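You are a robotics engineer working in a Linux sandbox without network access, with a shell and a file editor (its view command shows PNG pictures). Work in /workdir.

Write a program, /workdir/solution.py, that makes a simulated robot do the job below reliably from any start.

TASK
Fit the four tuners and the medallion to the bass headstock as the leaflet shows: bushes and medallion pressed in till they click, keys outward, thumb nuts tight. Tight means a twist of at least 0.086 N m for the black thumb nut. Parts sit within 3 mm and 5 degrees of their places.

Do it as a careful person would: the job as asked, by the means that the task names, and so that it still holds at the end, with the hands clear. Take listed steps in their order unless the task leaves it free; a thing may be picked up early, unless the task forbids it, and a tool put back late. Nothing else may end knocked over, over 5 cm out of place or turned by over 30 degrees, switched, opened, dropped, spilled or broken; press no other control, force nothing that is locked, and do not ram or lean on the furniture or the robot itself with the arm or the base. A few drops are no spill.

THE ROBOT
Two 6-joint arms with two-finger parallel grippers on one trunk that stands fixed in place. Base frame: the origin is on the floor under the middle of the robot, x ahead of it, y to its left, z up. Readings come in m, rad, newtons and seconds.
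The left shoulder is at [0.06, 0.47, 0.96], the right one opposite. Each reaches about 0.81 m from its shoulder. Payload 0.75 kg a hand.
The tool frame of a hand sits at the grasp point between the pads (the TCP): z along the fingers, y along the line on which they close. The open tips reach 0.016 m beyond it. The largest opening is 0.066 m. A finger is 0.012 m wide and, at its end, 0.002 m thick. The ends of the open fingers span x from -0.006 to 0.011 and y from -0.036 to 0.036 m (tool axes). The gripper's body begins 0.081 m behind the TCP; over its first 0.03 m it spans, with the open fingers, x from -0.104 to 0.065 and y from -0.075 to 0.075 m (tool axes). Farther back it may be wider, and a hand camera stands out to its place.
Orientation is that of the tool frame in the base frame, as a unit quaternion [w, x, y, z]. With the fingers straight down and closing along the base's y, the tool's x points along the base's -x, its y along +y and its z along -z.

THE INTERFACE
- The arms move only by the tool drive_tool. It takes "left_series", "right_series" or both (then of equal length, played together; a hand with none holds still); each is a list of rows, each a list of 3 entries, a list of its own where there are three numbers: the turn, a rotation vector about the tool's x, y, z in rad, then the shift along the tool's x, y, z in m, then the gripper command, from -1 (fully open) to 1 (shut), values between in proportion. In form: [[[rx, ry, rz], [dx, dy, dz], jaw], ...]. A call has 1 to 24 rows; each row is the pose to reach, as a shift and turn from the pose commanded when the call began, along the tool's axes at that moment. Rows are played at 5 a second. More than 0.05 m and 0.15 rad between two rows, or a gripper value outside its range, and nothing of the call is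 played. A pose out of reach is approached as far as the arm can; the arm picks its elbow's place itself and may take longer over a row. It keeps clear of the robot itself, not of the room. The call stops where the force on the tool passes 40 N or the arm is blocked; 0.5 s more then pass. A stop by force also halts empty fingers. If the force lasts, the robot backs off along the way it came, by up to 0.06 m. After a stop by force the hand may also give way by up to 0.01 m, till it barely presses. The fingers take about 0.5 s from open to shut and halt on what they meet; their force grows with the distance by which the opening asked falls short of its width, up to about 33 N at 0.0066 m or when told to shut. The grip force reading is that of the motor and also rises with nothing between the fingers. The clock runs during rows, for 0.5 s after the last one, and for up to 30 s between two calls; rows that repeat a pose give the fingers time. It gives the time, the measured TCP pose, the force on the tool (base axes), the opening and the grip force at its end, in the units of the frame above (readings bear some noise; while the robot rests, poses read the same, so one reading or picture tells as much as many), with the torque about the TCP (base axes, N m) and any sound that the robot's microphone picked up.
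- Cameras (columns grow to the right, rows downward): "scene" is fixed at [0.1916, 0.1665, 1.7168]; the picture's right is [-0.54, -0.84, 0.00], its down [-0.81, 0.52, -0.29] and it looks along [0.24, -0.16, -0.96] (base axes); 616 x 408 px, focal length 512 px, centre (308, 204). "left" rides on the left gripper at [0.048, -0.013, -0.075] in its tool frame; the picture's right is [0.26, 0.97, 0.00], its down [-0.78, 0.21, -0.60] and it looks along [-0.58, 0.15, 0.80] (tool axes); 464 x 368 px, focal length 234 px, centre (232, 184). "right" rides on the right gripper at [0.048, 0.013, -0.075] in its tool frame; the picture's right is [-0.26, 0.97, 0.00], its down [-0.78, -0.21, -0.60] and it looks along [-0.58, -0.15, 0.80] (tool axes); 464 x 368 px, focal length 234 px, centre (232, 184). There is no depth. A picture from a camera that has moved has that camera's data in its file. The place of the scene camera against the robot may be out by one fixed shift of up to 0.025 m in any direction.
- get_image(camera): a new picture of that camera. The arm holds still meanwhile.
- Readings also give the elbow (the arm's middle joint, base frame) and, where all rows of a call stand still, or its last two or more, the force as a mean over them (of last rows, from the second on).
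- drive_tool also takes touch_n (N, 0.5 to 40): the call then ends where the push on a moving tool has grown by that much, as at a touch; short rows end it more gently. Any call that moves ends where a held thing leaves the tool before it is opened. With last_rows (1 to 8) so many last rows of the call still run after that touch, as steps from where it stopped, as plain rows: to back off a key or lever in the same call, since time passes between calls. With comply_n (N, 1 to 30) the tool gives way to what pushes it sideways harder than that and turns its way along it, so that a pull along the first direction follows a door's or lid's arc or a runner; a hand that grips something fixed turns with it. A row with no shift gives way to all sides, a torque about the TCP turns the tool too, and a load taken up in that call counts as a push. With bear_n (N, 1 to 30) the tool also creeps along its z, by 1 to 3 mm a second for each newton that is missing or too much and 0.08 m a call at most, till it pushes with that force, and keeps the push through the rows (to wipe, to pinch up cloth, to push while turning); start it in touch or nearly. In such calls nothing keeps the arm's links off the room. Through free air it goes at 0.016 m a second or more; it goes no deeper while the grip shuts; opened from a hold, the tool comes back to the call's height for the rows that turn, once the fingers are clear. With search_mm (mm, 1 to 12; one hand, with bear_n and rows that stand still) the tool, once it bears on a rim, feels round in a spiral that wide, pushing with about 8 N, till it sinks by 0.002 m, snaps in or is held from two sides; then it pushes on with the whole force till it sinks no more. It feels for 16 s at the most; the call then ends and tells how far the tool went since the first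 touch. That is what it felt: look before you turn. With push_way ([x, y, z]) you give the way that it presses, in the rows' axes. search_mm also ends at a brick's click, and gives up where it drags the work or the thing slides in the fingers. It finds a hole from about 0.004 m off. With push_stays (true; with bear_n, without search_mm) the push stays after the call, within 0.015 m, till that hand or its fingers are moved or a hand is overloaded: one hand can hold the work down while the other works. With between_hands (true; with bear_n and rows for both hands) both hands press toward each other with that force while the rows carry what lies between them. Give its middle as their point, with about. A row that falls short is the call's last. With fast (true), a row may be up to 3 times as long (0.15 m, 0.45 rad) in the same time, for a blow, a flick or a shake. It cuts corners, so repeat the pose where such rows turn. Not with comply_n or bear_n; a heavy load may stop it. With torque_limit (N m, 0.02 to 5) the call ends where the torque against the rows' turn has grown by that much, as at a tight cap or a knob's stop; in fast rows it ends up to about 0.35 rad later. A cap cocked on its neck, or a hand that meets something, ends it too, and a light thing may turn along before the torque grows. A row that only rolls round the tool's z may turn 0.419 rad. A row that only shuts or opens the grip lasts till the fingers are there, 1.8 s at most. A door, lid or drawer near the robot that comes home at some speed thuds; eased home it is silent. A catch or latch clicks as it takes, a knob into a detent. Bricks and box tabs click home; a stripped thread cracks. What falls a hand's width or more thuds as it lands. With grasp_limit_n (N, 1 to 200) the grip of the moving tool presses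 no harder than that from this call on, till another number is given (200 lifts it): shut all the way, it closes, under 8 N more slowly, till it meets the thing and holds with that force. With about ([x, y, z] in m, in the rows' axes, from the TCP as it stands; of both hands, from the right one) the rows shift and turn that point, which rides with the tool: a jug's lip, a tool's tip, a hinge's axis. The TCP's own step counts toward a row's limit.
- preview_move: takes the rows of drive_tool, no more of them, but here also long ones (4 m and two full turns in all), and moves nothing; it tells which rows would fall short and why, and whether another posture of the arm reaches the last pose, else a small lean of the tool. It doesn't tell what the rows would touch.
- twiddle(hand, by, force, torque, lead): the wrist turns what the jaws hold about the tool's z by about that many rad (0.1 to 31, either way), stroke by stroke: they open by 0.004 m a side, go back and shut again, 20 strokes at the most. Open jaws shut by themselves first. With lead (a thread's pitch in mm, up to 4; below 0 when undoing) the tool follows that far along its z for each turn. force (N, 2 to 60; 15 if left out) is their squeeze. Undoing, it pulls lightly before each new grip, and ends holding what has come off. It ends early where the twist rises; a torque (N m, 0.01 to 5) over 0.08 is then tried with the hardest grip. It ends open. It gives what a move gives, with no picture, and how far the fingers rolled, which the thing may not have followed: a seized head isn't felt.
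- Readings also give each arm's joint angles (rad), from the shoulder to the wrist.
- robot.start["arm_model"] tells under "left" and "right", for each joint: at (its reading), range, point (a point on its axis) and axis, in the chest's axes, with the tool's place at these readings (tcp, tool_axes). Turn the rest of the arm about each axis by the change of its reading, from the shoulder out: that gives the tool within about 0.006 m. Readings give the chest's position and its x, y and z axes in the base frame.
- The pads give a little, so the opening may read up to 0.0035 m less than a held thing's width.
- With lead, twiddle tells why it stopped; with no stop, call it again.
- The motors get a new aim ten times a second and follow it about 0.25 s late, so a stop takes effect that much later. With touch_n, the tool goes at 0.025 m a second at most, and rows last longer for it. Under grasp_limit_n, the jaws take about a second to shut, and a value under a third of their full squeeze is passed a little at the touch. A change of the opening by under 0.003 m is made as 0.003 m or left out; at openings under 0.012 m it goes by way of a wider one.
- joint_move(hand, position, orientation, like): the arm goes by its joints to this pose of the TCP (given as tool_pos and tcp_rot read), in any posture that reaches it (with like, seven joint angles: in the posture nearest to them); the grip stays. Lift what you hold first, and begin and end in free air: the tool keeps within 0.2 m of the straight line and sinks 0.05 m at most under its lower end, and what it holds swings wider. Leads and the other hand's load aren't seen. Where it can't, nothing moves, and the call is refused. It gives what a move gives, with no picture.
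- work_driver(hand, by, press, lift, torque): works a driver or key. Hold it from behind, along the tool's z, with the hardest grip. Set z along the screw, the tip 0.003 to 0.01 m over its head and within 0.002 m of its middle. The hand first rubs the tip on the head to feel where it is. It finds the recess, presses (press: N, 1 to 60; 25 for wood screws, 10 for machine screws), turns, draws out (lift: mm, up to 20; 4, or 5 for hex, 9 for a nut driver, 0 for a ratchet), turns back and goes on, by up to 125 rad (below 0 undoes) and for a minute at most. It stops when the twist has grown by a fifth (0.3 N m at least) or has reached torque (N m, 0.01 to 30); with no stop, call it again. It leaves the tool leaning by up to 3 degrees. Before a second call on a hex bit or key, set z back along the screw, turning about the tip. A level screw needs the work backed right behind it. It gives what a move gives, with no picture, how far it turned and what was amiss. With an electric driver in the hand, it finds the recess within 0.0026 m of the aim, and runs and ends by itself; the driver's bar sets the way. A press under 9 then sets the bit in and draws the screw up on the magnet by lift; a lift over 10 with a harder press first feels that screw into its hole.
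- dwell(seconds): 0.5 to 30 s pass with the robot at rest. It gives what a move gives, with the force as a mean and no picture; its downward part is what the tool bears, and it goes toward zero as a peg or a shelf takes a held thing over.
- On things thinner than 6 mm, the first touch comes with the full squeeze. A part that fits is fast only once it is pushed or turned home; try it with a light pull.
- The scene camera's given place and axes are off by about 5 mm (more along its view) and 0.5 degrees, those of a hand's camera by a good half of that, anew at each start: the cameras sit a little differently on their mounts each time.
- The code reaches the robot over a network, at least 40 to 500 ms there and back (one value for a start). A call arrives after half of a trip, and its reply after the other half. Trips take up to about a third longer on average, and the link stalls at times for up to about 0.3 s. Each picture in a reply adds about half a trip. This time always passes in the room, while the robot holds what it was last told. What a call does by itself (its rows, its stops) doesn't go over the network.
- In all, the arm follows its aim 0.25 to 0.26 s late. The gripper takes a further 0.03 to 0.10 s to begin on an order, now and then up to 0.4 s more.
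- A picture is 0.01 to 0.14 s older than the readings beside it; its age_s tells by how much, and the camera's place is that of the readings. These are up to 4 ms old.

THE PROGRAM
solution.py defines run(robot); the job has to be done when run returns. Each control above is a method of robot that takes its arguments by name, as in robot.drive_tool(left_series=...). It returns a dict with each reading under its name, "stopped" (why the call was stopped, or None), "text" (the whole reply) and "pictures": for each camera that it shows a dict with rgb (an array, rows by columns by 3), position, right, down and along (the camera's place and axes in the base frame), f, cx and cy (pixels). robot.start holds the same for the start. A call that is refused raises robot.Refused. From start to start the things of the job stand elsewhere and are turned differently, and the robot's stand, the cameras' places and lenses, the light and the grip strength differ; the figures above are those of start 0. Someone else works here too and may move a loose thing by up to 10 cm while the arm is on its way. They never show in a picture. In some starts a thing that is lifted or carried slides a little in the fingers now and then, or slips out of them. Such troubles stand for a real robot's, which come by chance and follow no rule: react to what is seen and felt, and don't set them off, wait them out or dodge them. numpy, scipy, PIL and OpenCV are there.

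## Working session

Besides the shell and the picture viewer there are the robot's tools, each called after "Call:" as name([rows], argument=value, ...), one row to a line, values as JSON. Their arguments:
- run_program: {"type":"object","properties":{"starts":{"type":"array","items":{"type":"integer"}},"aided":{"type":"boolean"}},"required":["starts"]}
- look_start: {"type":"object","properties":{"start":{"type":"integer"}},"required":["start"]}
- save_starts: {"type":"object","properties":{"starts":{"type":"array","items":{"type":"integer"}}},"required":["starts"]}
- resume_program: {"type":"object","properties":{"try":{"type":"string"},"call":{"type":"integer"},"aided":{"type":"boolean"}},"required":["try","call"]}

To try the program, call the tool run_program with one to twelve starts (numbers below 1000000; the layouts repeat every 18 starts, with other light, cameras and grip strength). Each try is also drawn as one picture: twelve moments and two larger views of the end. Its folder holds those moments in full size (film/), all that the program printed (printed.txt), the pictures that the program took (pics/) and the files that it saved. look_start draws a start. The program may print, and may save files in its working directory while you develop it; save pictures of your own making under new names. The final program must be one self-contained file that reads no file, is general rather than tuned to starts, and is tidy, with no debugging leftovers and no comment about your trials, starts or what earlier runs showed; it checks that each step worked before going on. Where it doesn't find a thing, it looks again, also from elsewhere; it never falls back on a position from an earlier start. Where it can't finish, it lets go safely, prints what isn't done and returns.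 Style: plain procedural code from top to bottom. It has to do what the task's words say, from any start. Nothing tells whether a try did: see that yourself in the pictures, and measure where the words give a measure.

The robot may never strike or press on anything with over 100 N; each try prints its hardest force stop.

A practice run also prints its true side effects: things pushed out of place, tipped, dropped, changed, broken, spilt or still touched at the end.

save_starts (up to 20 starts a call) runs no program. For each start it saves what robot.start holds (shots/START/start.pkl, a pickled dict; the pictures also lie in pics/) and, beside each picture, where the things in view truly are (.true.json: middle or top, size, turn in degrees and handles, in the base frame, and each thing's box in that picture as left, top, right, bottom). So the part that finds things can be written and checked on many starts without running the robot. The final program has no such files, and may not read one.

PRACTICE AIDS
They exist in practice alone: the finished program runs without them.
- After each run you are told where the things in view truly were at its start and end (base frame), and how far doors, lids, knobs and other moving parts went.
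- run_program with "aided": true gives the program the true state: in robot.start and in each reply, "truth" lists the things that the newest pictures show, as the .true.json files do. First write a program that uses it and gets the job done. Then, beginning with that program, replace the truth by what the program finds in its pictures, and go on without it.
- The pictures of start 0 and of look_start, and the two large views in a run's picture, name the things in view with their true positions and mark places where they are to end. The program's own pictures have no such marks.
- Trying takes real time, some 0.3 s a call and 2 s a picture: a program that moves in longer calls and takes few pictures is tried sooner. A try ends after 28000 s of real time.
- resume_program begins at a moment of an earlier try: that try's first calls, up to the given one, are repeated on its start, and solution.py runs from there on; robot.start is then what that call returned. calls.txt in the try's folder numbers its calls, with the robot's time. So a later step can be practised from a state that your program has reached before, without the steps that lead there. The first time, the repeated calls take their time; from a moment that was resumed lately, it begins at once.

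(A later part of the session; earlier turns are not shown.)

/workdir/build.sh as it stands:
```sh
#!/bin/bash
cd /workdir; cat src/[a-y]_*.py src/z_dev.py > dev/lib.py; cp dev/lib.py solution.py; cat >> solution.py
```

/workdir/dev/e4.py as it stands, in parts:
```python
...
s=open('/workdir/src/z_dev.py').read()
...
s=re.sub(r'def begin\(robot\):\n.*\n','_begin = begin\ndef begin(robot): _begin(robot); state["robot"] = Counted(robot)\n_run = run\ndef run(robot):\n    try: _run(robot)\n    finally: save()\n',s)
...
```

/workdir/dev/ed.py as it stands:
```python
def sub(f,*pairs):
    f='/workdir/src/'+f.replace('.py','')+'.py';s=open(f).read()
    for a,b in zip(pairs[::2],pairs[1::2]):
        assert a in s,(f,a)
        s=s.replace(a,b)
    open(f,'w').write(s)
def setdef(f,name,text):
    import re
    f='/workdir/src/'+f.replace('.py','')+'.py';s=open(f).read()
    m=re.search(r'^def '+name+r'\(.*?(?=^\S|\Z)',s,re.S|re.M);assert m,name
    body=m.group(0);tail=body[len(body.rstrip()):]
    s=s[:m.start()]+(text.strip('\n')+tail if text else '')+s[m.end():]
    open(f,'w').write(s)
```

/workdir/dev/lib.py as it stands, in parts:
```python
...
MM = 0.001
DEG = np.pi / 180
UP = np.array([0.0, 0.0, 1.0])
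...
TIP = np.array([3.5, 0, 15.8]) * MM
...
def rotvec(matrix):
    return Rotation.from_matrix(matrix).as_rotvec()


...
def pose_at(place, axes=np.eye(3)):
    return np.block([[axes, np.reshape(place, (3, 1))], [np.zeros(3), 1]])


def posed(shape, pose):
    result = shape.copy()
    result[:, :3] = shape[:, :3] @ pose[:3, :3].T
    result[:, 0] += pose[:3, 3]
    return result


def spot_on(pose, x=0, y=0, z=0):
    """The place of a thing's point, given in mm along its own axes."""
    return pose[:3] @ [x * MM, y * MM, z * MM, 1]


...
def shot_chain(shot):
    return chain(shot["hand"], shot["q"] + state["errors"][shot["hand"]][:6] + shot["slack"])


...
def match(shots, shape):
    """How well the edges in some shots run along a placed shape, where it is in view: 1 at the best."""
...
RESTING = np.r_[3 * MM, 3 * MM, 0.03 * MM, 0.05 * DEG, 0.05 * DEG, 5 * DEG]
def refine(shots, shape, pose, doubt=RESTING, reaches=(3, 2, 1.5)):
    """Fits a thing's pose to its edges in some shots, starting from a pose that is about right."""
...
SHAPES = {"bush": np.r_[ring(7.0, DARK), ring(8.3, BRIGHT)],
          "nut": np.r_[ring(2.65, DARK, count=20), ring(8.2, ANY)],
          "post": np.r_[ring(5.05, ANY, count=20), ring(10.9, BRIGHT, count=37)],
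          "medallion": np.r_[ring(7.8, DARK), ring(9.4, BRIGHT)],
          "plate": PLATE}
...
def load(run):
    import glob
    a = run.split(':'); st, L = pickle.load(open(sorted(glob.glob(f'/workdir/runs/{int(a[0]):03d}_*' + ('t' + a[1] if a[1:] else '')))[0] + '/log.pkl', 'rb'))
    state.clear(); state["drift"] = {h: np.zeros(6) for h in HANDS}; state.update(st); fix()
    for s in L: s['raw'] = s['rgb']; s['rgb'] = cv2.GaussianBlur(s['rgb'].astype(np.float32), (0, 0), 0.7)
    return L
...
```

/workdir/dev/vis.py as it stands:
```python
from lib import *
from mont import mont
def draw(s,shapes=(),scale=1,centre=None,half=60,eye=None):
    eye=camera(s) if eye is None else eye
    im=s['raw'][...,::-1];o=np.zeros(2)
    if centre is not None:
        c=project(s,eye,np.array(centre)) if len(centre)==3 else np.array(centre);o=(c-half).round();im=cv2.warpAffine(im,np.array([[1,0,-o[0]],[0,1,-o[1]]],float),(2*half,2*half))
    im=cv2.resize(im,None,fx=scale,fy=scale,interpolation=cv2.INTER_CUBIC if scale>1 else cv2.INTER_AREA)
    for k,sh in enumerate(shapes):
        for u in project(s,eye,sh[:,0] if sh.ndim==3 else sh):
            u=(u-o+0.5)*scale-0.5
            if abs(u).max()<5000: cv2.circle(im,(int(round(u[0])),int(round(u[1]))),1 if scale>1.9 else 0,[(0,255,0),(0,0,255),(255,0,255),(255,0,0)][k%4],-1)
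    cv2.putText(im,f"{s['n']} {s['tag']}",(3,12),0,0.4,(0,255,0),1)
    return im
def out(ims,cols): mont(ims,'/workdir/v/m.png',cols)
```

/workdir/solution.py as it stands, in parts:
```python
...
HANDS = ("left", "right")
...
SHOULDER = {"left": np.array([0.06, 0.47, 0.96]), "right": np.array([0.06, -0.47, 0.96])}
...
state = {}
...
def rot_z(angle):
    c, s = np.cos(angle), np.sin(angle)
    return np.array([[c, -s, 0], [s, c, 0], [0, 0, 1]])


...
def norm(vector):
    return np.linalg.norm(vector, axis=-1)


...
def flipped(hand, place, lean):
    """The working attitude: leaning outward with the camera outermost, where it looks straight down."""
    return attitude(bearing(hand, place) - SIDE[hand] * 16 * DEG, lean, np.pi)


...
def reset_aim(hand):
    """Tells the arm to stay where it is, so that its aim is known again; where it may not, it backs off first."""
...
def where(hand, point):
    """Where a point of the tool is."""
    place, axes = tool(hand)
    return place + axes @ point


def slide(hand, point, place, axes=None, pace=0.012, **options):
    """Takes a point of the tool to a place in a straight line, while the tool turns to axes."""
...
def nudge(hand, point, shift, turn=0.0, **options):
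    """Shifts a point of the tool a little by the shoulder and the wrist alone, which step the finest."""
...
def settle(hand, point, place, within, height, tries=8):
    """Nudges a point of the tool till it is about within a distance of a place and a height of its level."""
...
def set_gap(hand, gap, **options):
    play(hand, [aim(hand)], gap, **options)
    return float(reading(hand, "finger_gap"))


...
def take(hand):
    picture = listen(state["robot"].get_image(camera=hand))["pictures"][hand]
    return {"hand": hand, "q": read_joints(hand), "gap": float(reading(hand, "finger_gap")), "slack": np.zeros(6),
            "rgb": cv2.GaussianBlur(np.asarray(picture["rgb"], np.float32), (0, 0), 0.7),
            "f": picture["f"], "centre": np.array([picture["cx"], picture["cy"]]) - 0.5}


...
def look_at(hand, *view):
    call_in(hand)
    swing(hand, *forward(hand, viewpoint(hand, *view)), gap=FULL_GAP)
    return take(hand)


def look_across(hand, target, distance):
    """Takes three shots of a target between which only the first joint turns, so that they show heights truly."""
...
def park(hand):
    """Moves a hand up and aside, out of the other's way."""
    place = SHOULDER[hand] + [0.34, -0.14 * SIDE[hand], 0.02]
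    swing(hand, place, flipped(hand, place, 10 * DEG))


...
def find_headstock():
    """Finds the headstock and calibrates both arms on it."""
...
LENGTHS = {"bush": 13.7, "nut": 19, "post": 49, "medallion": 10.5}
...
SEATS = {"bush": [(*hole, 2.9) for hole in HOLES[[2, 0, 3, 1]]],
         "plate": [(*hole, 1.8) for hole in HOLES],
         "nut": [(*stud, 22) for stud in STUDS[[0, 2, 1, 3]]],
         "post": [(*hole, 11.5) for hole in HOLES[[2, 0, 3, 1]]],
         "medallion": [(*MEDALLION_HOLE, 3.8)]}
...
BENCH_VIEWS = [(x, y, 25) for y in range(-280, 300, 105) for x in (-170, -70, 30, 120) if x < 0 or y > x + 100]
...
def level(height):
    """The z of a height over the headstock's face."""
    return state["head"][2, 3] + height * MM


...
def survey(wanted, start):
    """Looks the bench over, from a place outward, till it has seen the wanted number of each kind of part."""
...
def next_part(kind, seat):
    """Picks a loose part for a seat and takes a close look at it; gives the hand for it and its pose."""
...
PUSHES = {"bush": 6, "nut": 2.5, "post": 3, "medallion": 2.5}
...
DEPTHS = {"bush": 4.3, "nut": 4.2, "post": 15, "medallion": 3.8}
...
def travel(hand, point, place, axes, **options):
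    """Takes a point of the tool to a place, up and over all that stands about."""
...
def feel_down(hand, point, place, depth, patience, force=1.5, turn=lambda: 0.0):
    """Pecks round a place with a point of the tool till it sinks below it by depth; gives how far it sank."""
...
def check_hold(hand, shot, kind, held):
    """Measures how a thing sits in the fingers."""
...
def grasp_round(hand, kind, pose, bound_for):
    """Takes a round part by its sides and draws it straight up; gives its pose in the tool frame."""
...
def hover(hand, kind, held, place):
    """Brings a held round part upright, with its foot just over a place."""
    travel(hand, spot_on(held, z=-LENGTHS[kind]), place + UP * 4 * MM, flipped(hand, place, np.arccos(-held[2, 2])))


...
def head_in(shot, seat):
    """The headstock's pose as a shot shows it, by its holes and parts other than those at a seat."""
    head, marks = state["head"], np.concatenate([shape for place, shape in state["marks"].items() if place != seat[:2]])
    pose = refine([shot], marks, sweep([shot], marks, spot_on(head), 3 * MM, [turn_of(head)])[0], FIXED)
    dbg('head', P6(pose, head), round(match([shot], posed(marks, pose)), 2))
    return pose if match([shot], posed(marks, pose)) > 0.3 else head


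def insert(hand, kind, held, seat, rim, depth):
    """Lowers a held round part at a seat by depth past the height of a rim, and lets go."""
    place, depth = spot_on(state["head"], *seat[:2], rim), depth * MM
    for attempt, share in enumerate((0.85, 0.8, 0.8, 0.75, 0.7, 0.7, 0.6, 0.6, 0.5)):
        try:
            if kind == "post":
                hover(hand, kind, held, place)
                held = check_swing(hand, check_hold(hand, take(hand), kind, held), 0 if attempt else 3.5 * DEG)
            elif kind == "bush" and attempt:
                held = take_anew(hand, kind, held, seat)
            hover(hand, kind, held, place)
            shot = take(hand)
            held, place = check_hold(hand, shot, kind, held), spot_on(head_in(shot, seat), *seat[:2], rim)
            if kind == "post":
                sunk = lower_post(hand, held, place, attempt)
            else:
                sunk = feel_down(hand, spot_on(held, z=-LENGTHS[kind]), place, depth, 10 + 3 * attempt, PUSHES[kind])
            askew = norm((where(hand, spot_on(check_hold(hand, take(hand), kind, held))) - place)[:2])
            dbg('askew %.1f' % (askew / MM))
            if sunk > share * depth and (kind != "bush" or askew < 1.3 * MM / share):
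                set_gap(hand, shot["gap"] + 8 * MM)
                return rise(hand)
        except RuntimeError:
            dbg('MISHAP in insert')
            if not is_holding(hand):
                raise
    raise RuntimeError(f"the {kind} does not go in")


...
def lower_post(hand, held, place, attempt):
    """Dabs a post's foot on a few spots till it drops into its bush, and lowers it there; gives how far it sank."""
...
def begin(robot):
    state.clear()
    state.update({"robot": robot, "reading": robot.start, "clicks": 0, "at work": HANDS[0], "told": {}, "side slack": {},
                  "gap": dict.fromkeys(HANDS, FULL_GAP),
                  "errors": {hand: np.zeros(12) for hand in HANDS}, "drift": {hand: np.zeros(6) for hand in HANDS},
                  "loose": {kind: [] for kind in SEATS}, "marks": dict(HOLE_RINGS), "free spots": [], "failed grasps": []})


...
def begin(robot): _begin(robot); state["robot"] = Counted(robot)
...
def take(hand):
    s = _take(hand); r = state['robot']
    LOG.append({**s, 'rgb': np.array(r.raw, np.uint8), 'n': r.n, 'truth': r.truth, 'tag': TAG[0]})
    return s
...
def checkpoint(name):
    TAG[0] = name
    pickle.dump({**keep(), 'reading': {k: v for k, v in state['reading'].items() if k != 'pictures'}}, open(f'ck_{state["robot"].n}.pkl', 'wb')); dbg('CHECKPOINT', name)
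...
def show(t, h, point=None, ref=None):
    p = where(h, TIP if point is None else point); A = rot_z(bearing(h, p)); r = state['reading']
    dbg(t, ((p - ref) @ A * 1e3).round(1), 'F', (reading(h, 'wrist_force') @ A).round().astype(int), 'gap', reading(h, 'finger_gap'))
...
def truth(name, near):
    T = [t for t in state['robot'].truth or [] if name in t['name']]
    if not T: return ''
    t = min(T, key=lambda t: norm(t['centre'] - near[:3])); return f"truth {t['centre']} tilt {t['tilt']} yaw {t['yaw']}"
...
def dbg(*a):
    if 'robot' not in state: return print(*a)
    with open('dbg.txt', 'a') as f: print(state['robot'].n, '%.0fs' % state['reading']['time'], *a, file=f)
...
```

```bash
cd /workdir/dev; df -h /workdir | tail -1; ls ../runs/063_start42 | head; cat > /tmp/v.py <<'EOF'
from vis import *
L=load('73:132')
S=[s for s in L if 1100<=s['n']<=1124]
ims=[draw(s,(),1) for s in [S[k] for k in (3,4,6,8)]]
S=[s for s in L if s['tag']=='survey']
ims+=[draw(s,(),1) for s in (S[1],S[-2])]
out(ims,3)
EOF
PYTHONPATH=.:$PYTHONPATH python /tmp/v.py
```

```text
/dev/vda        252G  9.3G   72G  12% /
calls.txt
ck_121.pkl
ck_175.pkl
ck_228.pkl
ck_290.pkl
ck_345.pkl
ck_406.pkl
ck_448.pkl
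ck_487.pkl
ck_53.pkl
```

View /workdir/v/m.png

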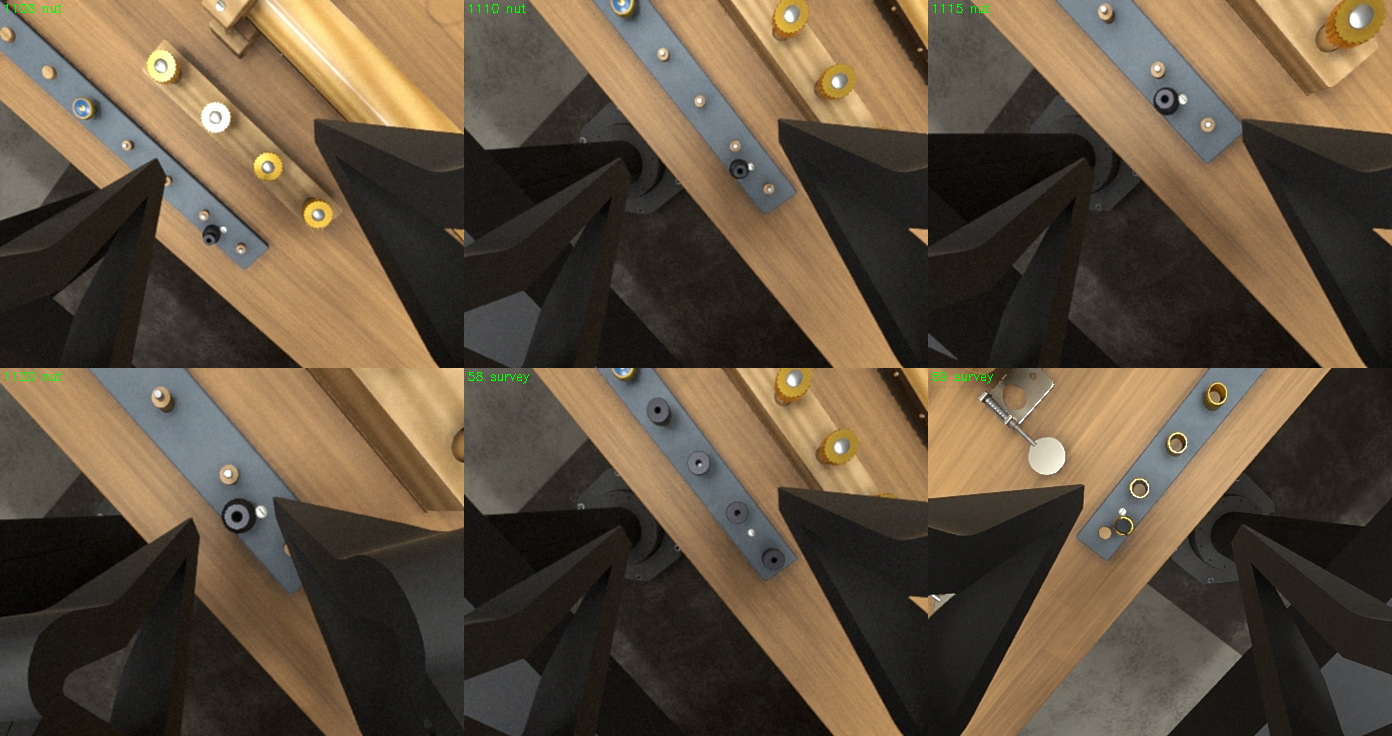

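View /workdir/start0/pics/000_scene.png

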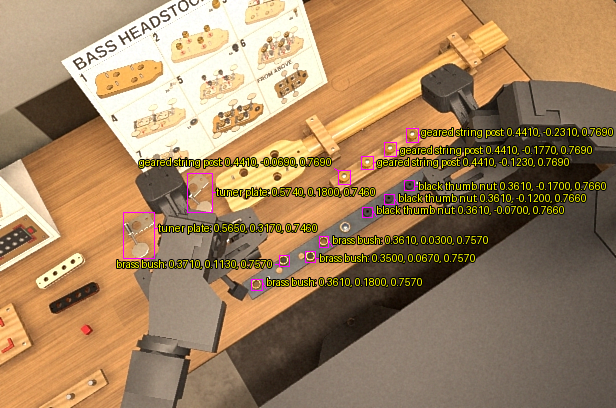

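```bash
cd /workdir; awk '$1>=1486 && $1<=1512' runs/073_start131/dbg.txt | grep peck | tr -s ' ' | cut -d' ' -f1,4-14 | sed 's/gap.*//' | tr '\n' '|'; echo; sed -n 31,45p src/d_cal.py; sed -n 9,31p src/h_plate.py; cat dev/x_b.py
```

```text
1487 [ 0.1 -1.2 5. ] F [2 0 0] |1488 [-0.9 -0.4 5.1] F [-3 1 0] |1489 [-1.4 -0.7 0.4] F [7 0 2] |1490 [ 0.2 -0.8 0.5] F [ 6 0 -1] |1491 [-0.9 -1. 0.2] F [3 0 1] |1492 [-0.5 -0.8 0.1] F [0 1 2] |1493 [-0. -0.7 0. ] F [1 1 4] |1494 [-0.6 -0.5 0.1] F [0 0 2] |1495 [ 0.4 -0.4 -0. ] F [1 0 1] |1496 [ 0.3 -0.3 -0.1] F [-5 0 2] |1497 [-0.3 -0.2 0.1] F [8 0 1] |1498 [ 0.6 0.1 -0.1] F [-3 0 1] |1499 [ 0.4 0. -0.2] F [9 0 2] |1500 [ 0.4 0. -0.2] F [6 1 1] |1504 [-0.3 -0.5 1.2] F [ 8 -1 -1] |1505 [ 1.2 -0.6 -0. ] F [ 7 -2 0] |1506 [ 1.2 -0.5 -0.4] F [9 0 2] |1507 [ 0.8 -0.3 -0.4] F [11 0 4] |1508 [ 0.1 -0.2 -0.1] F [-1 1 2] |1509 [-0.1 -0.2 -0.1] F [-4 1 1] |1510 [-0.1 -0.3 -0.1] F [2 0 3] |1511 [-0.3 -0.2 -0. ] F [1 0 0] |1512 [-1.6 -0.6 -0.1] F [-3 0 2] |
def dark_spots(shot):
    """The centres and radii, in pixels, of round dark spots on a light ground."""
    grey = shot["rgb"][..., :2].mean(2)
    ground = cv2.morphologyEx(grey, cv2.MORPH_CLOSE, np.ones((41, 41), np.uint8))
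    spots = []
    for level in (0.62, 0.72, 0.52, 0.8):
        for contour in cv2.findContours((grey < level * ground).astype(np.uint8), cv2.RETR_LIST, cv2.CHAIN_APPROX_NONE)[0]:
            if 18 <= len(contour) <= 160 and cv2.contourArea(contour, True) < 0:
                (x, y), (narrow, wide), _ = cv2.fitEllipse(contour)
                is_round = narrow > 0.5 * wide and abs(cv2.contourArea(contour) / (np.pi * narrow * wide / 4) - 1) < 0.04
                if is_round and all(np.hypot(x - a, y - b) > r for a, b, r in spots):
                    spots.append((x, y, wide / 2))
    return np.array(spots).reshape(-1, 3)


def plate_grip(along, heading, lean, side=0.0):
    """The tool's pose on a plate, with the fingertips either side of the worm or its shaft."""
    tip_over = rot([side, 0, 0])
    axes = tip_over @ attitude(heading, lean, np.pi)
    return pose_at((WORM + tip_over @ [along - 2 * np.cos(heading), 0, -4.5]) * MM - axes @ HEEL, axes)


def strain(hand, pose):
    """How near a pose of the tool comes to the arm's limits, or the hand's body to the headstock: over 0 is too near."""
    q = inverse(hand, spot_on(pose), pose[:3, :3])
    stretch = norm(wrist_of(hand, spot_on(pose), pose[:3, :3]))
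    x, y, z = spot_on(np.linalg.inv(state["head"]) @ pose, *HUMP / MM) / MM
    return max((stretch - 0.58) * 6, abs(q[5]) - 2.8, abs(q[3]) - 2.2, 0.3 - q[4], q[4] - 1.95,
               min(x + 100, 115 - y, 24 - z) / 50)


def risk(hand, pose):
    """The strain of a pose in which to take a plate, or how like it is to one in which that has failed."""
    likeness = [0.2 - 3 * sum(norm(spot_on(pose - failed, *point / MM)) for point in (HEEL, HUMP))
                for failed in state["failed grasps"]]
    return max([strain(hand, pose)] + likeness)



def _run(robot):
    begin(robot)
    for hand in HANDS: reset_aim(hand)
    for hand in HANDS: park(hand)
    find_headstock()
    survey({'bush': 4, 'nut': 4}, SHOULDER['right'])
    for seat in SEATS['bush']:
        checkpoint('bush'); fit('bush', seat); mark('bush', seat, PROUD)
    checkpoint('punch'); press_bushes()
    dbg('FIND', find_punch('left'))
    dbg('END', [t['centre'] for t in state['robot'].truth if 'bush' in t['name']])
```

```bash
cd /workdir/dev; cat > /tmp/v.py <<'EOF'
from vis import *
for run in ['73:131','73:133','73:136','73:139','73:142','68:123','68:128']:
    L=load(run)
    S=[s for s in L if s['tag']=='medallion' and 0.015<s['gap']<0.02]
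    s=S[0];T=pose_at(*shot_chain(s)[:2]);
    p=refine([s],SHAPES['medallion'],pose_at(spot_on(T,*TIP/MM)+UP*4*MM),RESTING,(8,5,3,2,1.5))
    held0=np.linalg.inv(T)@p
    for d in (2,3.5):
      row=[];held=held0
      for s in S[1:]:
        T=pose_at(*shot_chain(s)[:2]);piv=pose_at(UP*d*MM)
        sh=posed(SHAPES['medallion'],piv)
        q=refine([s],sh,T@held@np.linalg.inv(piv),np.r_[.3*MM,.3*MM,.1*MM,10*DEG,10*DEG,.1*DEG],(8,5,3,2,1.5,1.5))@piv
        held=np.linalg.inv(T)@q
        A=np.linalg.inv(held0[:3,:3]); 
        row.append('%s %.2f'%(np.r_[rotvec(held[:3,:3]@A)[:2]/DEG].round().astype(int),match([s],posed(SHAPES['medallion'],q))))
      print(run,d,' '.join(row))
EOF
PYTHONPATH=.:$PYTHONPATH python /tmp/v.py
```

```text
73:131 2 [2 3] 0.91 [15 12] 0.92 [15 12] 0.93 [16 29] 0.67 [15 29] 0.67 [15 28] 0.66 [14 28] 0.69 [15 28] 0.65 [15 28] 0.66 [14 29] 0.68
73:131 3.5 [0 2] 0.91 [10 10] 0.90 [14 12] 0.93 [16 29] 0.67 [15 29] 0.67 [15 27] 0.66 [14 27] 0.69 [15 28] 0.66 [15 28] 0.67 [14 28] 0.68
73:133 2 [2 3] 0.91 [1 3] 0.92
73:133 3.5 [0 1] 0.91 [0 2] 0.93
73:136 2 [2 3] 0.91 [-2  0] 0.96 [-1  3] 0.91 [-1 -1] 0.88
73:136 3.5 [1 2] 0.91 [-1  0] 0.95 [-1  3] 0.91 [-1  0] 0.88
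73:139 2 [0 6] 0.90 [4 2] 0.95
73:139 3.5 [0 5] 0.90 [2 1] 0.95
73:142 2 [0 1] 0.90 [0 1] 0.91
73:142 3.5 [0 1] 0.90 [0 1] 0.91
68:123 2 [3 7] 0.91 [6 6] 0.92
68:123 3.5 [1 6] 0.91 [4 4] 0.92
68:128 2 [-2  0] 0.94 [-2 -1] 0.98
68:128 3.5 [-1  0] 0.94 [-1 -1] 0.98
```

```bash
cd /workdir; cp -r src dev/src_073; cd dev; cat > /tmp/e.py <<'EOF'
from ed import *
sub('f_skill','''def insert(hand, kind, held, seat, rim, depth):''','''def lower_medallion(hand, held, place, attempt):
    """Dabs the medallion's stem round its hole till it drops in, as dragging would swing it; gives how far it sank."""
    foot = spot_on(held, z=-LENGTHS["medallion"])
    for count in range(6 * attempt, 6 * attempt + 6):
        spot = place + rot_z(2.4 * count)[:, 0] * 0.4 * MM * np.sqrt(count % 24)
        settle(hand, foot, spot + UP * 2.2 * MM, 0.5 * MM, 0.8 * MM)
        for push in (0, 0, 1, 2, 3):
            nudge(hand, foot, -UP * (1.8 - 0.4 * push) * MM, push=push)
            here = where(hand, foot)
            show('dab', hand, foot, place)
            if place[2] - here[2] > 2 * MM:
                return feel_down(hand, foot, np.r_[here[:2], place[2]], DEPTHS["medallion"] * MM, 4, PUSHES["medallion"])
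        nudge(hand, foot, UP * 3.5 * MM)
    return 0.0


def insert(hand, kind, held, seat, rim, depth):''',
'''            if kind == "post":
                sunk = lower_post(hand, held, place, attempt)
''','''            if kind in ("post", "medallion"):
                sunk = (lower_post if kind == "post" else lower_medallion)(hand, held, place, attempt)
''')
EOF
PYTHONPATH=.:$PYTHONPATH python /tmp/e.py; cat > x_m.py <<'EOF'


def _run(robot):
    begin(robot)
    for hand in HANDS: reset_aim(hand)
    for hand in HANDS: park(hand)
    find_headstock()
    survey({'medallion': 1, 'nut': 4}, SHOULDER['right'])
    seat = SEATS['medallion'][0]; checkpoint('medallion')
    hand, pose = next_part('medallion', seat)
    held = grasp_round(hand, 'medallion', pose, spot_on(state['head'], *seat))
    rng = np.random.default_rng(int(abs(state['head'][0, 3]) * 1e7))
    for off in (0, 0, 1.2, 1.2, 1.8):
        o = rot_z(rng.uniform(0, 6.3))[:, 0] * off * MM; dbg('TRIAL', off)
        for attempt in range(4):
            place = spot_on(state['head'], *seat[:2]); hover(hand, 'medallion', held, place); shot = take(hand)
            held, place = check_hold(hand, shot, 'medallion', held), spot_on(head_in(shot, seat), *seat[:2])
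            sunk = lower_medallion(hand, held, place + o, attempt); dbg('SUNK', round(sunk / MM, 1))
            if sunk > 2.5 * MM: break
        nudge(hand, TIP, UP * 4 * MM); nudge(hand, TIP, UP * 4 * MM)
    insert(hand, 'medallion', held, seat, 0, DEPTHS['medallion'])
    for k in range(4):
        checkpoint('drop%d' % k)
        hand, pose = next_part('nut', SEATS['nut'][k])
        held = grasp_round(hand, 'nut', pose, spot_on(state['head']))
        p = where(hand, TIP)
        if k == 3: travel(hand, spot_on(held, z=-19), spot_on(state['head'], 0, -10, 25), flipped(hand, spot_on(state['head']), 22 * DEG))
        else: slide(hand, TIP, p + np.r_[rng.normal(0, 2, 2), -rng.uniform(0, 25)] * MM)
        p = where(hand, TIP); set_gap(hand, 0.02); state['robot'].dwell(seconds=2)
        look_at(hand, np.r_[p[:2], level(-30)], 0.22)
        T = [t for t in state['robot'].truth if 'nut' in t['name']]
        dbg('DROPPED', p.round(3), [(t['centre'], t['tilt']) for t in T if t['tilt'] > 3 or abs(t['centre'][2] - 0.766) > 0.002])
        state['loose']['nut'] = state['loose']['nut'][:3 - k]
    checkpoint('views')
    seen = []
    for x, y, lean in BENCH_VIEWS:
        target = spot_on(state['head'], x, y, -30)
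        look_at(HANDS[int(target[1] < 0)], target, 0.22, lean * DEG)
        for t in state['robot'].truth:
            if 'nut' in t['name'] and t['centre'][2] > 0.7 and all(norm(np.subtract(t['centre'], s)) > 0.005 for s in seen): seen.append(np.array(t['centre']))
    for k, c in enumerate(seen):
        checkpoint('across%d' % k); hand = min(HANDS, key=lambda h: norm(c - SHOULDER[h]))
        look_across(hand, c, 0.15); dbg('LIES', truth('nut', c))
EOF
cd ..; ./build.sh < dev/x_m.py; python -c "import ast;ast.parse(open('solution.py').read())"; grep -c lower_medallion solution.py
```

```text
3
```

Call:
run_program(starts=[131,132,100,105,110,28], aided=true)

```text
start 131: the program crashed; ended at 456 s after 321 calls; force stops 0; side effects: bt nut3 is still touched; picture: runs/074_start131/film.png
truly, at the start (base frame, m): tuner plate middle [0.449, 0.16, 0.746], turned -105.0 degrees; geared string post middle [0.441, -0.069, 0.769], turned -90.0 degrees; tuner plate middle [0.372, 0.328, 0.746], turned -75.0 degrees; geared string post middle [0.441, -0.123, 0.769], turned -90.0 degrees; tuner plate middle [0.568, 0.216, 0.746], turned -83.0 degrees; geared string post middle [0.441, -0.177, 0.769], turned -90.0 degrees; tuner plate middle [0.503, 0.332, 0.746], turned -78.0 degrees; geared string post middle [0.441, -0.231, 0.769], turned -90.0 degrees; brass bush middle [0.361, 0.18, 0.757], turned -90.0 degrees; black thumb nut middle [0.361, -0.07, 0.766], turned -90.0 degrees; brass bush middle [0.361, 0.13, 0.757], turned -90.0 degrees; black thumb nut middle [0.361, -0.12, 0.766], turned -90.0 degrees; brass bush middle [0.361, 0.08, 0.757], turned -90.0 degrees; black thumb nut middle [0.361, -0.17, 0.766], turned -90.0 degrees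; brass bush middle [0.361, 0.03, 0.757], turned -90.0 degrees; black thumb nut middle [0.361, -0.22, 0.766], turned -90.0 degrees
truly, at the end (base frame, m): tuner plate middle [0.449, 0.16, 0.746], turned -105.0 degrees; geared string post middle [0.441, -0.069, 0.769], turned -90.0 degrees; geared string post middle [0.441, -0.123, 0.769], turned -90.0 degrees; tuner plate middle [0.568, 0.216, 0.746], turned -83.0 degrees; geared string post middle [0.441, -0.177, 0.769], turned -90.0 degrees; tuner plate middle [0.503, 0.332, 0.746], turned -78.0 degrees; geared string post middle [0.441, -0.231, 0.769], turned -90.0 degrees; brass bush middle [0.361, 0.18, 0.757], turned -90.0 degrees; black thumb nut middle [0.417, -0.108, 0.749], turned 159.0 degrees; brass bush middle [0.361, 0.13, 0.757], turned -90.0 degrees; black thumb nut middle [0.309, -0.106, 0.749], turned -137.0 degrees; brass bush middle [0.361, 0.08, 0.757], turned -90.0 degrees; black thumb nut middle [0.397, -0.154, 0.749], turned -73.0 degrees; brass bush middle [0.361, 0.03, 0.757], turned -90.0 degrees; black thumb nut middle [0.521, 0.036, 0.856], turned -81.0 degrees; round blue medallion middle [0.533, -0.024, 0.784], turned -91.0 degrees
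Traceback (most recent call last):
  File "solution.py", line 1712, in run
    try: _run(robot)
         ~~~~^^^^^^^
  File "solution.py", line 1790, in _run
    if k == 3: travel(hand, spot_on(held, z=-19), spot_on(state['head'], 0, -10, 25), flipped(hand, spot_on(state['head']), 22 * DEG))
               ~~~~~~^^^^^^^^^^^^^^^^^^^^^^^^^^^^^^^^^^^^^^^^^^^^^^^^^^^^^^^^^^^^^^^^^^^^^^^^^^^^^^^^^^^^^^^^^^^^^^^^^^^^^^^^^^^^^^^^^
  File "solution.py", line 987, in travel
    swing(hand, np.r_[place[:2], max(place[2], level(CRUISE))] - axes @ point, axes, **options)
    ~~~~~^^^^^^^^^^^^^^^^^^^^^^^^^^^^^^^^^^^^^^^^^^^^^^^^^^^^^^^^^^^^^^^^^^^^^^^^^^^^^^^^^^^^^^
  File "solution.py", line 245, in swing
    follow(hand, path, 0.044, 0.15, **options)
    ~~~~~~^^^^^^^^^^^^^^^^^^^^^^^^^^^^^^^^^^^^
  File "solution.py", line 222, in follow
    raise RuntimeError(f"the {hand} hand is not where it was sent")
RuntimeError: the right hand is not where it was sent

start 132: the program ran to its end; ended at 954 s after 591 calls; force stops 0; side effects: none; picture: runs/074_start132/film.png
truly, at the start (base frame, m): tuner plate middle [0.462, 0.142, 0.746], turned -95.0 degrees; geared string post middle [0.441, -0.069, 0.769], turned -90.0 degrees; tuner plate middle [0.449, 0.309, 0.746], turned -96.0 degrees; geared string post middle [0.441, -0.123, 0.769], turned -90.0 degrees; tuner plate middle [0.578, 0.178, 0.746], turned -77.0 degrees; geared string post middle [0.441, -0.177, 0.769], turned -90.0 degrees; tuner plate middle [0.561, 0.315, 0.746], turned -62.0 degrees; geared string post middle [0.441, -0.231, 0.769], turned -90.0 degrees; brass bush middle [0.352, 0.163, 0.757], turned -88.0 degrees; black thumb nut middle [0.361, -0.07, 0.766], turned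 -90.0 degrees; brass bush middle [0.362, 0.129, 0.757], turned -84.0 degrees; black thumb nut middle [0.361, -0.12, 0.766], turned -90.0 degrees; brass bush middle [0.361, 0.08, 0.757], turned -90.0 degrees; black thumb nut middle [0.361, -0.17, 0.766], turned -90.0 degrees; brass bush middle [0.361, 0.03, 0.757], turned -90.0 degrees; black thumb nut middle [0.361, -0.22, 0.766], turned -90.0 degrees
truly, at the end (base frame, m): tuner plate middle [0.462, 0.142, 0.746], turned -95.0 degrees; geared string post middle [0.441, -0.069, 0.769], turned -90.0 degrees; tuner plate middle [0.449, 0.309, 0.746], turned -96.0 degrees; tuner plate middle [0.578, 0.178, 0.746], turned -77.0 degrees; geared string post middle [0.441, -0.177, 0.769], turned -90.0 degrees; tuner plate middle [0.561, 0.315, 0.746], turned -62.0 degrees; geared string post middle [0.441, -0.231, 0.769], turned -90.0 degrees; brass bush middle [0.352, 0.163, 0.757], turned -88.0 degrees; brass bush middle [0.362, 0.129, 0.757], turned -84.0 degrees; black thumb nut middle [0.347, -0.077, 0.759], turned 60.0 degrees; brass bush middle [0.361, 0.08, 0.757], turned -90.0 degrees; black thumb nut middle [0.374, -0.207, 0.759], turned 98.0 degrees; black thumb nut middle [0.511, 0.038, 0.781], turned -97.0 degrees; tuner leaflet middle [0.748, 0.059, 0.873], turned -89.0 degrees; black wound coil middle [0.527, 0.478, 0.746], turned -94.0 degrees; cream wound coil middle [0.587, 0.478, 0.746], turned -87.0 degrees

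start 100: the program crashed; ended at 349 s after 278 calls; force stops 1, the hardest at 54 N; side effects: bt nut0 on the floor; picture: runs/074_start100/film.png
truly, at the start (base frame, m): tuner plate middle [0.452, 0.125, 0.746], turned -86.0 degrees; geared string post middle [0.441, -0.069, 0.769], turned -90.0 degrees; tuner plate middle [0.443, 0.311, 0.746], turned -107.0 degrees; geared string post middle [0.441, -0.123, 0.769], turned -90.0 degrees; tuner plate middle [0.557, 0.203, 0.746], turned -80.0 degrees; geared string post middle [0.441, -0.177, 0.769], turned -90.0 degrees; tuner plate middle [0.583, 0.347, 0.746], turned -77.0 degrees; geared string post middle [0.441, -0.231, 0.769], turned -90.0 degrees; brass bush middle [0.361, 0.18, 0.757], turned -90.0 degrees; black thumb nut middle [0.361, -0.07, 0.766], turned -90.0 degrees; brass bush middle [0.361, 0.13, 0.757], turned -86.0 degrees; black thumb nut middle [0.361, -0.12, 0.766], turned -90.0 degrees; brass bush middle [0.361, 0.08, 0.757], turned -90.0 degrees; black thumb nut middle [0.361, -0.17, 0.766], turned -90.0 degrees; brass bush middle [0.354, 0.045, 0.757], turned -94.0 degrees; black thumb nut middle [0.361, -0.22, 0.766], turned -90.0 degrees
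truly, at the end (base frame, m): 
Traceback (most recent call last):
  File "solution.py", line 1712, in run
    try: _run(robot)
         ~~~~^^^^^^^
  File "solution.py", line 1793, in _run
    look_at(hand, np.r_[p[:2], level(-30)], 0.22)
    ~~~~~~~^^^^^^^^^^^^^^^^^^^^^^^^^^^^^^^^^^^^^^
  File "solution.py", line 658, in look_at
    swing(hand, *forward(hand, viewpoint(hand, *view)), gap=FULL_GAP)
    ~~~~~^^^^^^^^^^^^^^^^^^^^^^^^^^^^^^^^^^^^^^^^^^^^^^^^^^^^^^^^^^^^
  File "solution.py", line 245, in swing
    follow(hand, path, 0.044, 0.15, **options)
    ~~~~~~^^^^^^^^^^^^^^^^^^^^^^^^^^^^^^^^^^^^
  File "solution.py", line 219, in follow
    raise RuntimeError(stopped)
RuntimeError: stopped in row 3 (right hand): the force on the tool passed its limit at 54 N (the readings are from after the stop); the commanded pose is now the measured one

start 105: the program crashed; ended at 322 s after 249 calls; force stops 0; side effects: none; picture: runs/074_start105/film.png
truly, at the start (base frame, m): tuner plate middle [0.445, 0.088, 0.746], turned -90.0 degrees; geared string post middle [0.441, -0.069, 0.769], turned -90.0 degrees; tuner plate middle [0.428, 0.304, 0.746], turned -120.0 degrees; geared string post middle [0.441, -0.123, 0.769], turned -90.0 degrees; tuner plate middle [0.512, 0.196, 0.746], turned -84.0 degrees; geared string post middle [0.441, -0.177, 0.769], turned -90.0 degrees; tuner plate middle [0.56, 0.351, 0.746], turned -87.0 degrees; geared string post middle [0.441, -0.231, 0.769], turned -90.0 degrees; brass bush middle [0.371, 0.166, 0.757], turned -93.0 degrees; black thumb nut middle [0.361, -0.07, 0.766], turned -90.0 degrees; brass bush middle [0.352, 0.116, 0.757], turned -87.0 degrees; black thumb nut middle [0.361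, -0.12, 0.766], turned -90.0 degrees; brass bush middle [0.361, 0.08, 0.757], turned -90.0 degrees; black thumb nut middle [0.361, -0.17, 0.766], turned -90.0 degrees; brass bush middle [0.361, 0.03, 0.757], turned -90.0 degrees; black thumb nut middle [0.361, -0.22, 0.766], turned -90.0 degrees
truly, at the end (base frame, m): tuner plate middle [0.445, 0.088, 0.746], turned -90.0 degrees; geared string post middle [0.441, -0.069, 0.769], turned -90.0 degrees; tuner plate middle [0.428, 0.304, 0.746], turned -120.0 degrees; geared string post middle [0.441, -0.123, 0.769], turned -90.0 degrees; tuner plate middle [0.512, 0.196, 0.746], turned -84.0 degrees; geared string post middle [0.441, -0.177, 0.769], turned -90.0 degrees; tuner plate middle [0.56, 0.351, 0.746], turned -87.0 degrees; geared string post middle [0.441, -0.231, 0.769], turned -90.0 degrees; brass bush middle [0.371, 0.166, 0.757], turned -93.0 degrees; black thumb nut middle [0.357, -0.056, 0.759], turned -149.0 degrees; brass bush middle [0.352, 0.116, 0.757], turned -87.0 degrees; black thumb nut middle [0.409, -0.089, 0.749], turned -57.0 degrees; brass bush middle [0.361, 0.08, 0.757], turned -90.0 degrees; black thumb nut middle [0.414, -0.199, 0.749], turned -129.0 degrees; brass bush middle [0.361, 0.03, 0.757], turned -90.0 degrees; black thumb nut middle [0.361, -0.22, 0.766], turned -93.0 degrees
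Traceback (most recent call last):
  File "solution.py", line 1712, in run
    try: _run(robot)
         ~~~~^^^^^^^
  File "solution.py", line 1788, in _run
    held = grasp_round(hand, 'nut', pose, spot_on(state['head']))
  File "solution.py", line 1035, in grasp_round
    travel(hand, TIP, spot_on(pose, z=12), axes, gap=0.034)
    ~~~~~~^^^^^^^^^^^^^^^^^^^^^^^^^^^^^^^^^^^^^^^^^^^^^^^^^
  File "solution.py", line 987, in travel
    swing(hand, np.r_[place[:2], max(place[2], level(CRUISE))] - axes @ point, axes, **options)
    ~~~~~^^^^^^^^^^^^^^^^^^^^^^^^^^^^^^^^^^^^^^^^^^^^^^^^^^^^^^^^^^^^^^^^^^^^^^^^^^^^^^^^^^^^^^
  File "solution.py", line 245, in swing
    follow(hand, path, 0.044, 0.15, **options)
    ~~~~~~^^^^^^^^^^^^^^^^^^^^^^^^^^^^^^^^^^^^
  File "solution.py", line 217, in follow
    stopped = play(hand, aims + [aims[-1], steer(hand, stations[-1], 0, -UP * push)], **options)
  File "solution.py", line 1723, in play
    q0 = true_joints(hand); a0 = aim(hand); r = _play(hand, aims, gap, **o)
                                                ~~~~~^^^^^^^^^^^^^^^^^^^^^^
  File "solution.py", line 199, in play
    note(state["robot"].drive_tool(**{f"{hand}_series": rows}, **options))
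         ~~~~~~~~~~~~~~~~~~~~~~~~~^^^^^^^^^^^^^^^^^^^^^^^^^^^^^^^^^^^^^^^
  File "solution.py", line 1703, in call
    r = getattr(s.robot, name)(**k); s.n += 1
Refused: row 1 steps farther than a row can; nothing moved

start 110: the program ran to its end; ended at 425 s after 345 calls; force stops 0; side effects: none; picture: runs/074_start110/film.png
truly, at the start (base frame, m): tuner plate middle [0.46, 0.117, 0.746], turned -120.0 degrees; geared string post middle [0.441, -0.069, 0.769], turned -90.0 degrees; tuner plate middle [0.453, 0.282, 0.746], turned -59.0 degrees; geared string post middle [0.441, -0.123, 0.769], turned -90.0 degrees; tuner plate middle [0.574, 0.203, 0.746], turned -89.0 degrees; geared string post middle [0.441, -0.177, 0.769], turned -90.0 degrees; tuner plate middle [0.614, 0.334, 0.746], turned -62.0 degrees; geared string post middle [0.441, -0.231, 0.769], turned -90.0 degrees; brass bush middle [0.361, 0.18, 0.757], turned -90.0 degrees; black thumb nut middle [0.361, -0.07, 0.766], turned -90.0 degrees; brass bush middle [0.354, 0.115, 0.757], turned -93.0 degrees; black thumb nut middle [0.361, -0.12, 0.766], turned -90.0 degrees; brass bush middle [0.361, 0.08, 0.757], turned -90.0 degrees; black thumb nut middle [0.361, -0.17, 0.766], turned -90.0 degrees; brass bush middle [0.361, 0.03, 0.757], turned -90.0 degrees; black thumb nut middle [0.361, -0.22, 0.766], turned -90.0 degrees
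truly, at the end (base frame, m): tuner plate middle [0.46, 0.117, 0.746], turned -120.0 degrees; geared string post middle [0.441, -0.069, 0.769], turned -90.0 degrees; tuner plate middle [0.453, 0.282, 0.746], turned -59.0 degrees; tuner plate middle [0.574, 0.203, 0.746], turned -89.0 degrees; tuner plate middle [0.614, 0.334, 0.746], turned -62.0 degrees; geared string post middle [0.441, -0.231, 0.769], turned -90.0 degrees; brass bush middle [0.361, 0.18, 0.757], turned -90.0 degrees; black thumb nut middle [0.352, -0.086, 0.759], turned -33.0 degrees; brass bush middle [0.354, 0.115, 0.757], turned -93.0 degrees; black thumb nut middle [0.4, -0.152, 0.749], turned -85.0 degrees; brass bush middle [0.361, 0.08, 0.757], turned -90.0 degrees; black thumb nut middle [0.36, -0.17, 0.766], turned -89.0 degrees; brass bush middle [0.361, 0.03, 0.757], turned -90.0 degrees; black thumb nut middle [0.513, 0.037, 0.782], turned -94.0 degrees; round blue medallion middle [0.533, -0.024, 0.784], turned -100.0 degrees; tuner leaflet middle [0.728, 0.058, 0.873], turned -90.0 degrees

start 28: the program ran to its end; ended at 513 s after 397 calls; force stops 0; side effects: none; picture: runs/074_start28/film.png
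truly, at the start (base frame, m): tuner plate middle [0.452, 0.125, 0.746], turned -86.0 degrees; geared string post middle [0.441, -0.069, 0.769], turned -90.0 degrees; tuner plate middle [0.443, 0.311, 0.746], turned -107.0 degrees; geared string post middle [0.441, -0.123, 0.769], turned -90.0 degrees; tuner plate middle [0.557, 0.202, 0.746], turned -80.0 degrees; geared string post middle [0.441, -0.177, 0.769], turned -90.0 degrees; tuner plate middle [0.583, 0.346, 0.746], turned -77.0 degrees; geared string post middle [0.441, -0.231, 0.769], turned -90.0 degrees; brass bush middle [0.361, 0.18, 0.757], turned -90.0 degrees; black thumb nut middle [0.361, -0.07, 0.766], turned -90.0 degrees; brass bush middle [0.361, 0.129, 0.757], turned -86.0 degrees; black thumb nut middle [0.361, -0.12, 0.766], turned -90.0 degrees; brass bush middle [0.361, 0.08, 0.757], turned -90.0 degrees; black thumb nut middle [0.361, -0.17, 0.766], turned -90.0 degrees; brass bush middle [0.354, 0.045, 0.757], turned -94.0 degrees; black thumb nut middle [0.361, -0.22, 0.766], turned -90.0 degrees
truly, at the end (base frame, m):
```

```bash
cd /workdir; grep -c dwell src/*.py | grep -v ":0"; for s in 131 132 100 105 110 28; do echo "== $s"; python - <<EOF
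import re
out=[];cur=[]
for l in open('runs/074_start$s/dbg.txt'):
    w=l.split()
    if w[2]=='TRIAL': out.append('\n T'+w[3]+':');last=None
    elif w[2]=='dab':
        v=[float(x) for x in re.search(r'\[(.*?)\]',l).group(1).split()];cur.append(v)
        if len(cur)==5 or v[2]<-2: out.append('(%.1f,%.1f,%.1f)'%tuple(v));cur=[]
    elif w[2]=='SUNK': out.append('S'+w[3])
    elif w[2]=='hold' and 'gap 0.018' in l: out.append('h'+re.sub(r'\s+',',',re.search(r'\[\s*(\S+\s+\S+)',l).group(1))+'/t'+re.search(r'\] tilt (\S+)',l).group(1) if 'truth' in l else '')
    elif w[2] in('DROPPED','LIES','STOP'): out.append('\n  '+' '.join(w[:1]+w[2:])[:170])
print(' '.join(out))
EOF
done
```

```text
== 131
 
 T0:  (-1.1,-0.5,-3.4) S5.0 
 T0:  (1.0,0.3,-0.5) (-0.6,0.1,-3.8) S3.8 
 T1.2:  (-1.4,0.7,-3.7) S4.2 
 T1.2:  (-2.1,0.6,-2.8) S3.1 
 T1.8:  (-0.4,-0.4,-0.3) (0.3,0.2,-0.8) (0.5,-1.2,-3.8) S3.8  (-0.2,0.3,-1.3) (1.3,-0.4,-1.1) (0.3,-0.8,-1.0) (1.4,-0.2,-1.0) (-1.0,-0.0,-3.5)  
  263 DROPPED [ 0.36 -0.08 0.82] [([0.417, -0.108, 0.749], 90)] 
  283 DROPPED [ 0.36 -0.13 0.81] [([0.417, -0.108, 0.749], 90), ([0.309, -0.106, 0.749], 90)] 
  305 DROPPED [ 0.37 -0.18 0.82] [([0.417, -0.108, 0.749], 90), ([0.309, -0.106, 0.749], 90), ([0.397, -0.154, 0.749], 90)]
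== 132
 
 T0:  (0.8,-0.0,-0.1) (-0.3,-0.2,-4.3) S4.3 
 T0:  (-0.1,0.1,0.7) (-0.7,-0.1,-2.9) S3.8 
 T1.2:  (0.2,0.2,0.7) (0.8,-0.0,0.6) (-0.8,-0.3,-4.0) S4.0 
 T1.2:  (0.5,0.7,0.7) (-0.6,0.2,0.5) (-0.6,-0.3,0.4) (1.5,-0.0,0.0) (-0.1,0.4,0.3) (1.3,-1.2,-2.2) S3.6 
 T1.8:  (-0.9,1.1,-0.0) (-0.5,-0.5,0.0) (0.9,0.2,0.0) (0.3,1.5,-0.5) (-0.9,1.5,-0.5) (-0.9,-0.6,-0.3) S0.0  (-1.9,0.9,-0.4) (-0.4,-0.3,-0.8) (1.7,-0.6,-1.1) (-0.6,1.9,-1.2) (-1.7,-1.1,-1.5) (0.4,1.7,-1.4) S0.0 (-2.7,0.8,-1.3) (0.5,-1.7,-1.5) (-1.3,1.5,-1.6) (-4.7,-1.0,-1.6) (1.0,0.6,-1.5) (-1.0,0.9,-1.5) S0.0 (0.0,-0.6,-1.9) (1.1,1.0,-1.9) S2.2 (0.3,-0.3,1.2) (-0.7,-0.8,-2.2) (-0.7,0.2,-2.1) (-0.8,-0.3,-2.4) (-0.8,-2.1,-2.4) 
  466 DROPPED [ 0.36 -0.07 0.81] [([0.137, -0.083, 0.055], 180)] 
  488 DROPPED [ 0.36 -0.12 0.83] [([0.137, -0.083, 0.055], 180), ([0.347, -0.077, 0.759], 180)] 
  509 DROPPED [ 0.36 -0.17 0.83] [([0.137, -0.083, 0.055], 180), ([0.347, -0.077, 0.759], 180), ([0.374, -0.207, 0.759], 180)] 
  535 DROPPED [0.52 0.03 0.81] [([0.137, -0.083, 0.055], 180), ([0.347, -0.077, 0.759], 180), ([0.374, -0.207, 0.759], 180), ([0.511, 0.038, 0.781], 20)] 
  576 LIES truth [0.347, -0.077, 0.759] tilt 180 yaw 60.0 
  583 LIES truth [0.374, -0.207, 0.759] tilt 180 yaw 98.0 
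  591 LIES truth [0.511, 0.038, 0.781] tilt 20 yaw -97.0
== 100
 
 T0:  (-0.3,0.0,-3.5) S3.8 
 T0:  (-0.5,0.5,-2.9) S4.6 
 T1.2:  (-0.8,1.5,-4.2) S4.2 
 T1.2:  (0.4,-0.2,-3.2) S4.7 
 T1.8:  (-2.2,-0.1,-1.5) (0.9,0.9,-0.5) (1.0,-0.1,-0.6) (0.9,0.5,-0.4) (-2.0,0.1,-3.4) S4.5  (-0.7,-0.1,-3.5)  
  213 DROPPED [ 0.36 -0.07 0.82] [([0.457, -0.125, 0.009], 90)] 
  233 DROPPED [ 0.36 -0.12 0.82] [] 
  253 DROPPED [ 0.35 -0.17 0.83] [] 
  278 STOP stopped in row 3 (right hand): the force on the tool passed its limit at 54 N (the readings are from after the stop); the commanded pose is now the measured one
== 105
h0.4,0.1/t0 
 T0: h-0.1,-0./t1 (0.3,0.4,-5.0) S5.0 
 T0: h-0.,-0.1/t3 (-0.5,-0.2,-4.4) S4.4 
 T1.2: h-0.2,-0./t5 (0.4,0.2,-2.6) S5.0 
 T1.2: h0.,0./t6 (0.4,1.0,0.5) (0.1,0.7,0.2) (-1.6,0.0,-3.5) S4.3 
 T1.8: h0.2,0.1/t1 (0.7,-1.3,0.3) (-1.0,1.8,-0.2) (-0.9,1.7,-3.4) S4.6 h-0.,0.2/t4 (-0.7,-0.2,-3.0) h0.,-0./t3 
  196 DROPPED [ 0.36 -0.07 0.81] [([0.357, -0.056, 0.759], 90)] 
  219 DROPPED [ 0.36 -0.12 0.81] [([0.357, -0.056, 0.759], 90), ([0.409, -0.089, 0.749], 90)] 
  240 DROPPED [ 0.37 -0.17 0.82] [([0.357, -0.056, 0.759], 90), ([0.409, -0.089, 0.749], 90), ([0.414, -0.199, 0.749], 90)]
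== 110
 
 T0:  (-1.0,-0.2,-2.5) S4.4 
 T0:  (-1.1,-0.3,-0.6) (1.3,0.1,0.1) (-0.4,-0.1,-2.9) S4.2 
 T1.2:  (-0.8,-1.2,-4.1) S4.1 
 T1.2:  (1.0,-0.7,-0.0) (-0.9,1.5,-4.2) S4.2 
 T1.8:  (0.8,0.4,-3.2) S4.0  (-0.8,-0.3,-3.7)  
  213 DROPPED [ 0.36 -0.07 0.81] [([0.352, -0.086, 0.759], 90)] 
  234 DROPPED [ 0.36 -0.12 0.81] [([0.352, -0.086, 0.759], 90), ([0.4, -0.152, 0.749], 90)] 
  260 DROPPED [ 0.36 -0.17 0.81] [([0.352, -0.086, 0.759], 90), ([0.4, -0.152, 0.749], 90)] 
  282 DROPPED [0.52 0.04 0.82] [([0.352, -0.086, 0.759], 90), ([0.4, -0.152, 0.749], 90), ([0.513, 0.037, 0.782], 27)] 
  323 LIES truth [0.352, -0.086, 0.759] tilt 90 yaw -33.0 
  330 LIES truth [0.4, -0.152, 0.749] tilt 90 yaw -85.0 
  337 LIES truth [0.36, -0.17, 0.766] tilt 0 yaw -89.0 
  345 LIES truth [0.513, 0.037, 0.782] tilt 27 yaw -94.0
== 28
 
 T0:  (-0.4,0.2,-4.8) S4.8 
 T0:  (1.3,-1.3,-0.2) (0.6,-0.1,-1.3) (-0.6,-0.1,-2.3) S4.0 
 T1.2:  (0.9,-0.3,-3.0) S4.9 
 T1.2:  (0.8,-1.1,-1.8) (2.2,-0.4,-0.9) (-1.1,-0.4,-0.7) (0.7,-0.9,-4.3) S4.3 
 T1.8:  (1.0,0.8,-0.9) (-0.2,0.3,-0.9) (3.4,-0.9,-1.1) (2.4,-0.4,-1.2) (-1.3,0.4,-1.2) (-0.9,-0.8,-4.2) S4.2  (0.2,-0.7,-1.5) (-0.6,-0.1,-1.7) (-0.1,-0.9,-1.7) (-0.0,0.5,-2.0)  
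  293 DROPPED [ 0.36 -0.07 0.81] [([0.412, -0.094, 0.749], 90)] 
  316 DROPPED [ 0.36 -0.12 0.82] [([0.412, -0.094, 0.749], 90), ([0.325, -0.075, 0.749], 90)] 
  340 DROPPED [ 0.36 -0.17 0.82] [] 
  364 DROPPED [0.52 0.04 0.83] []
```

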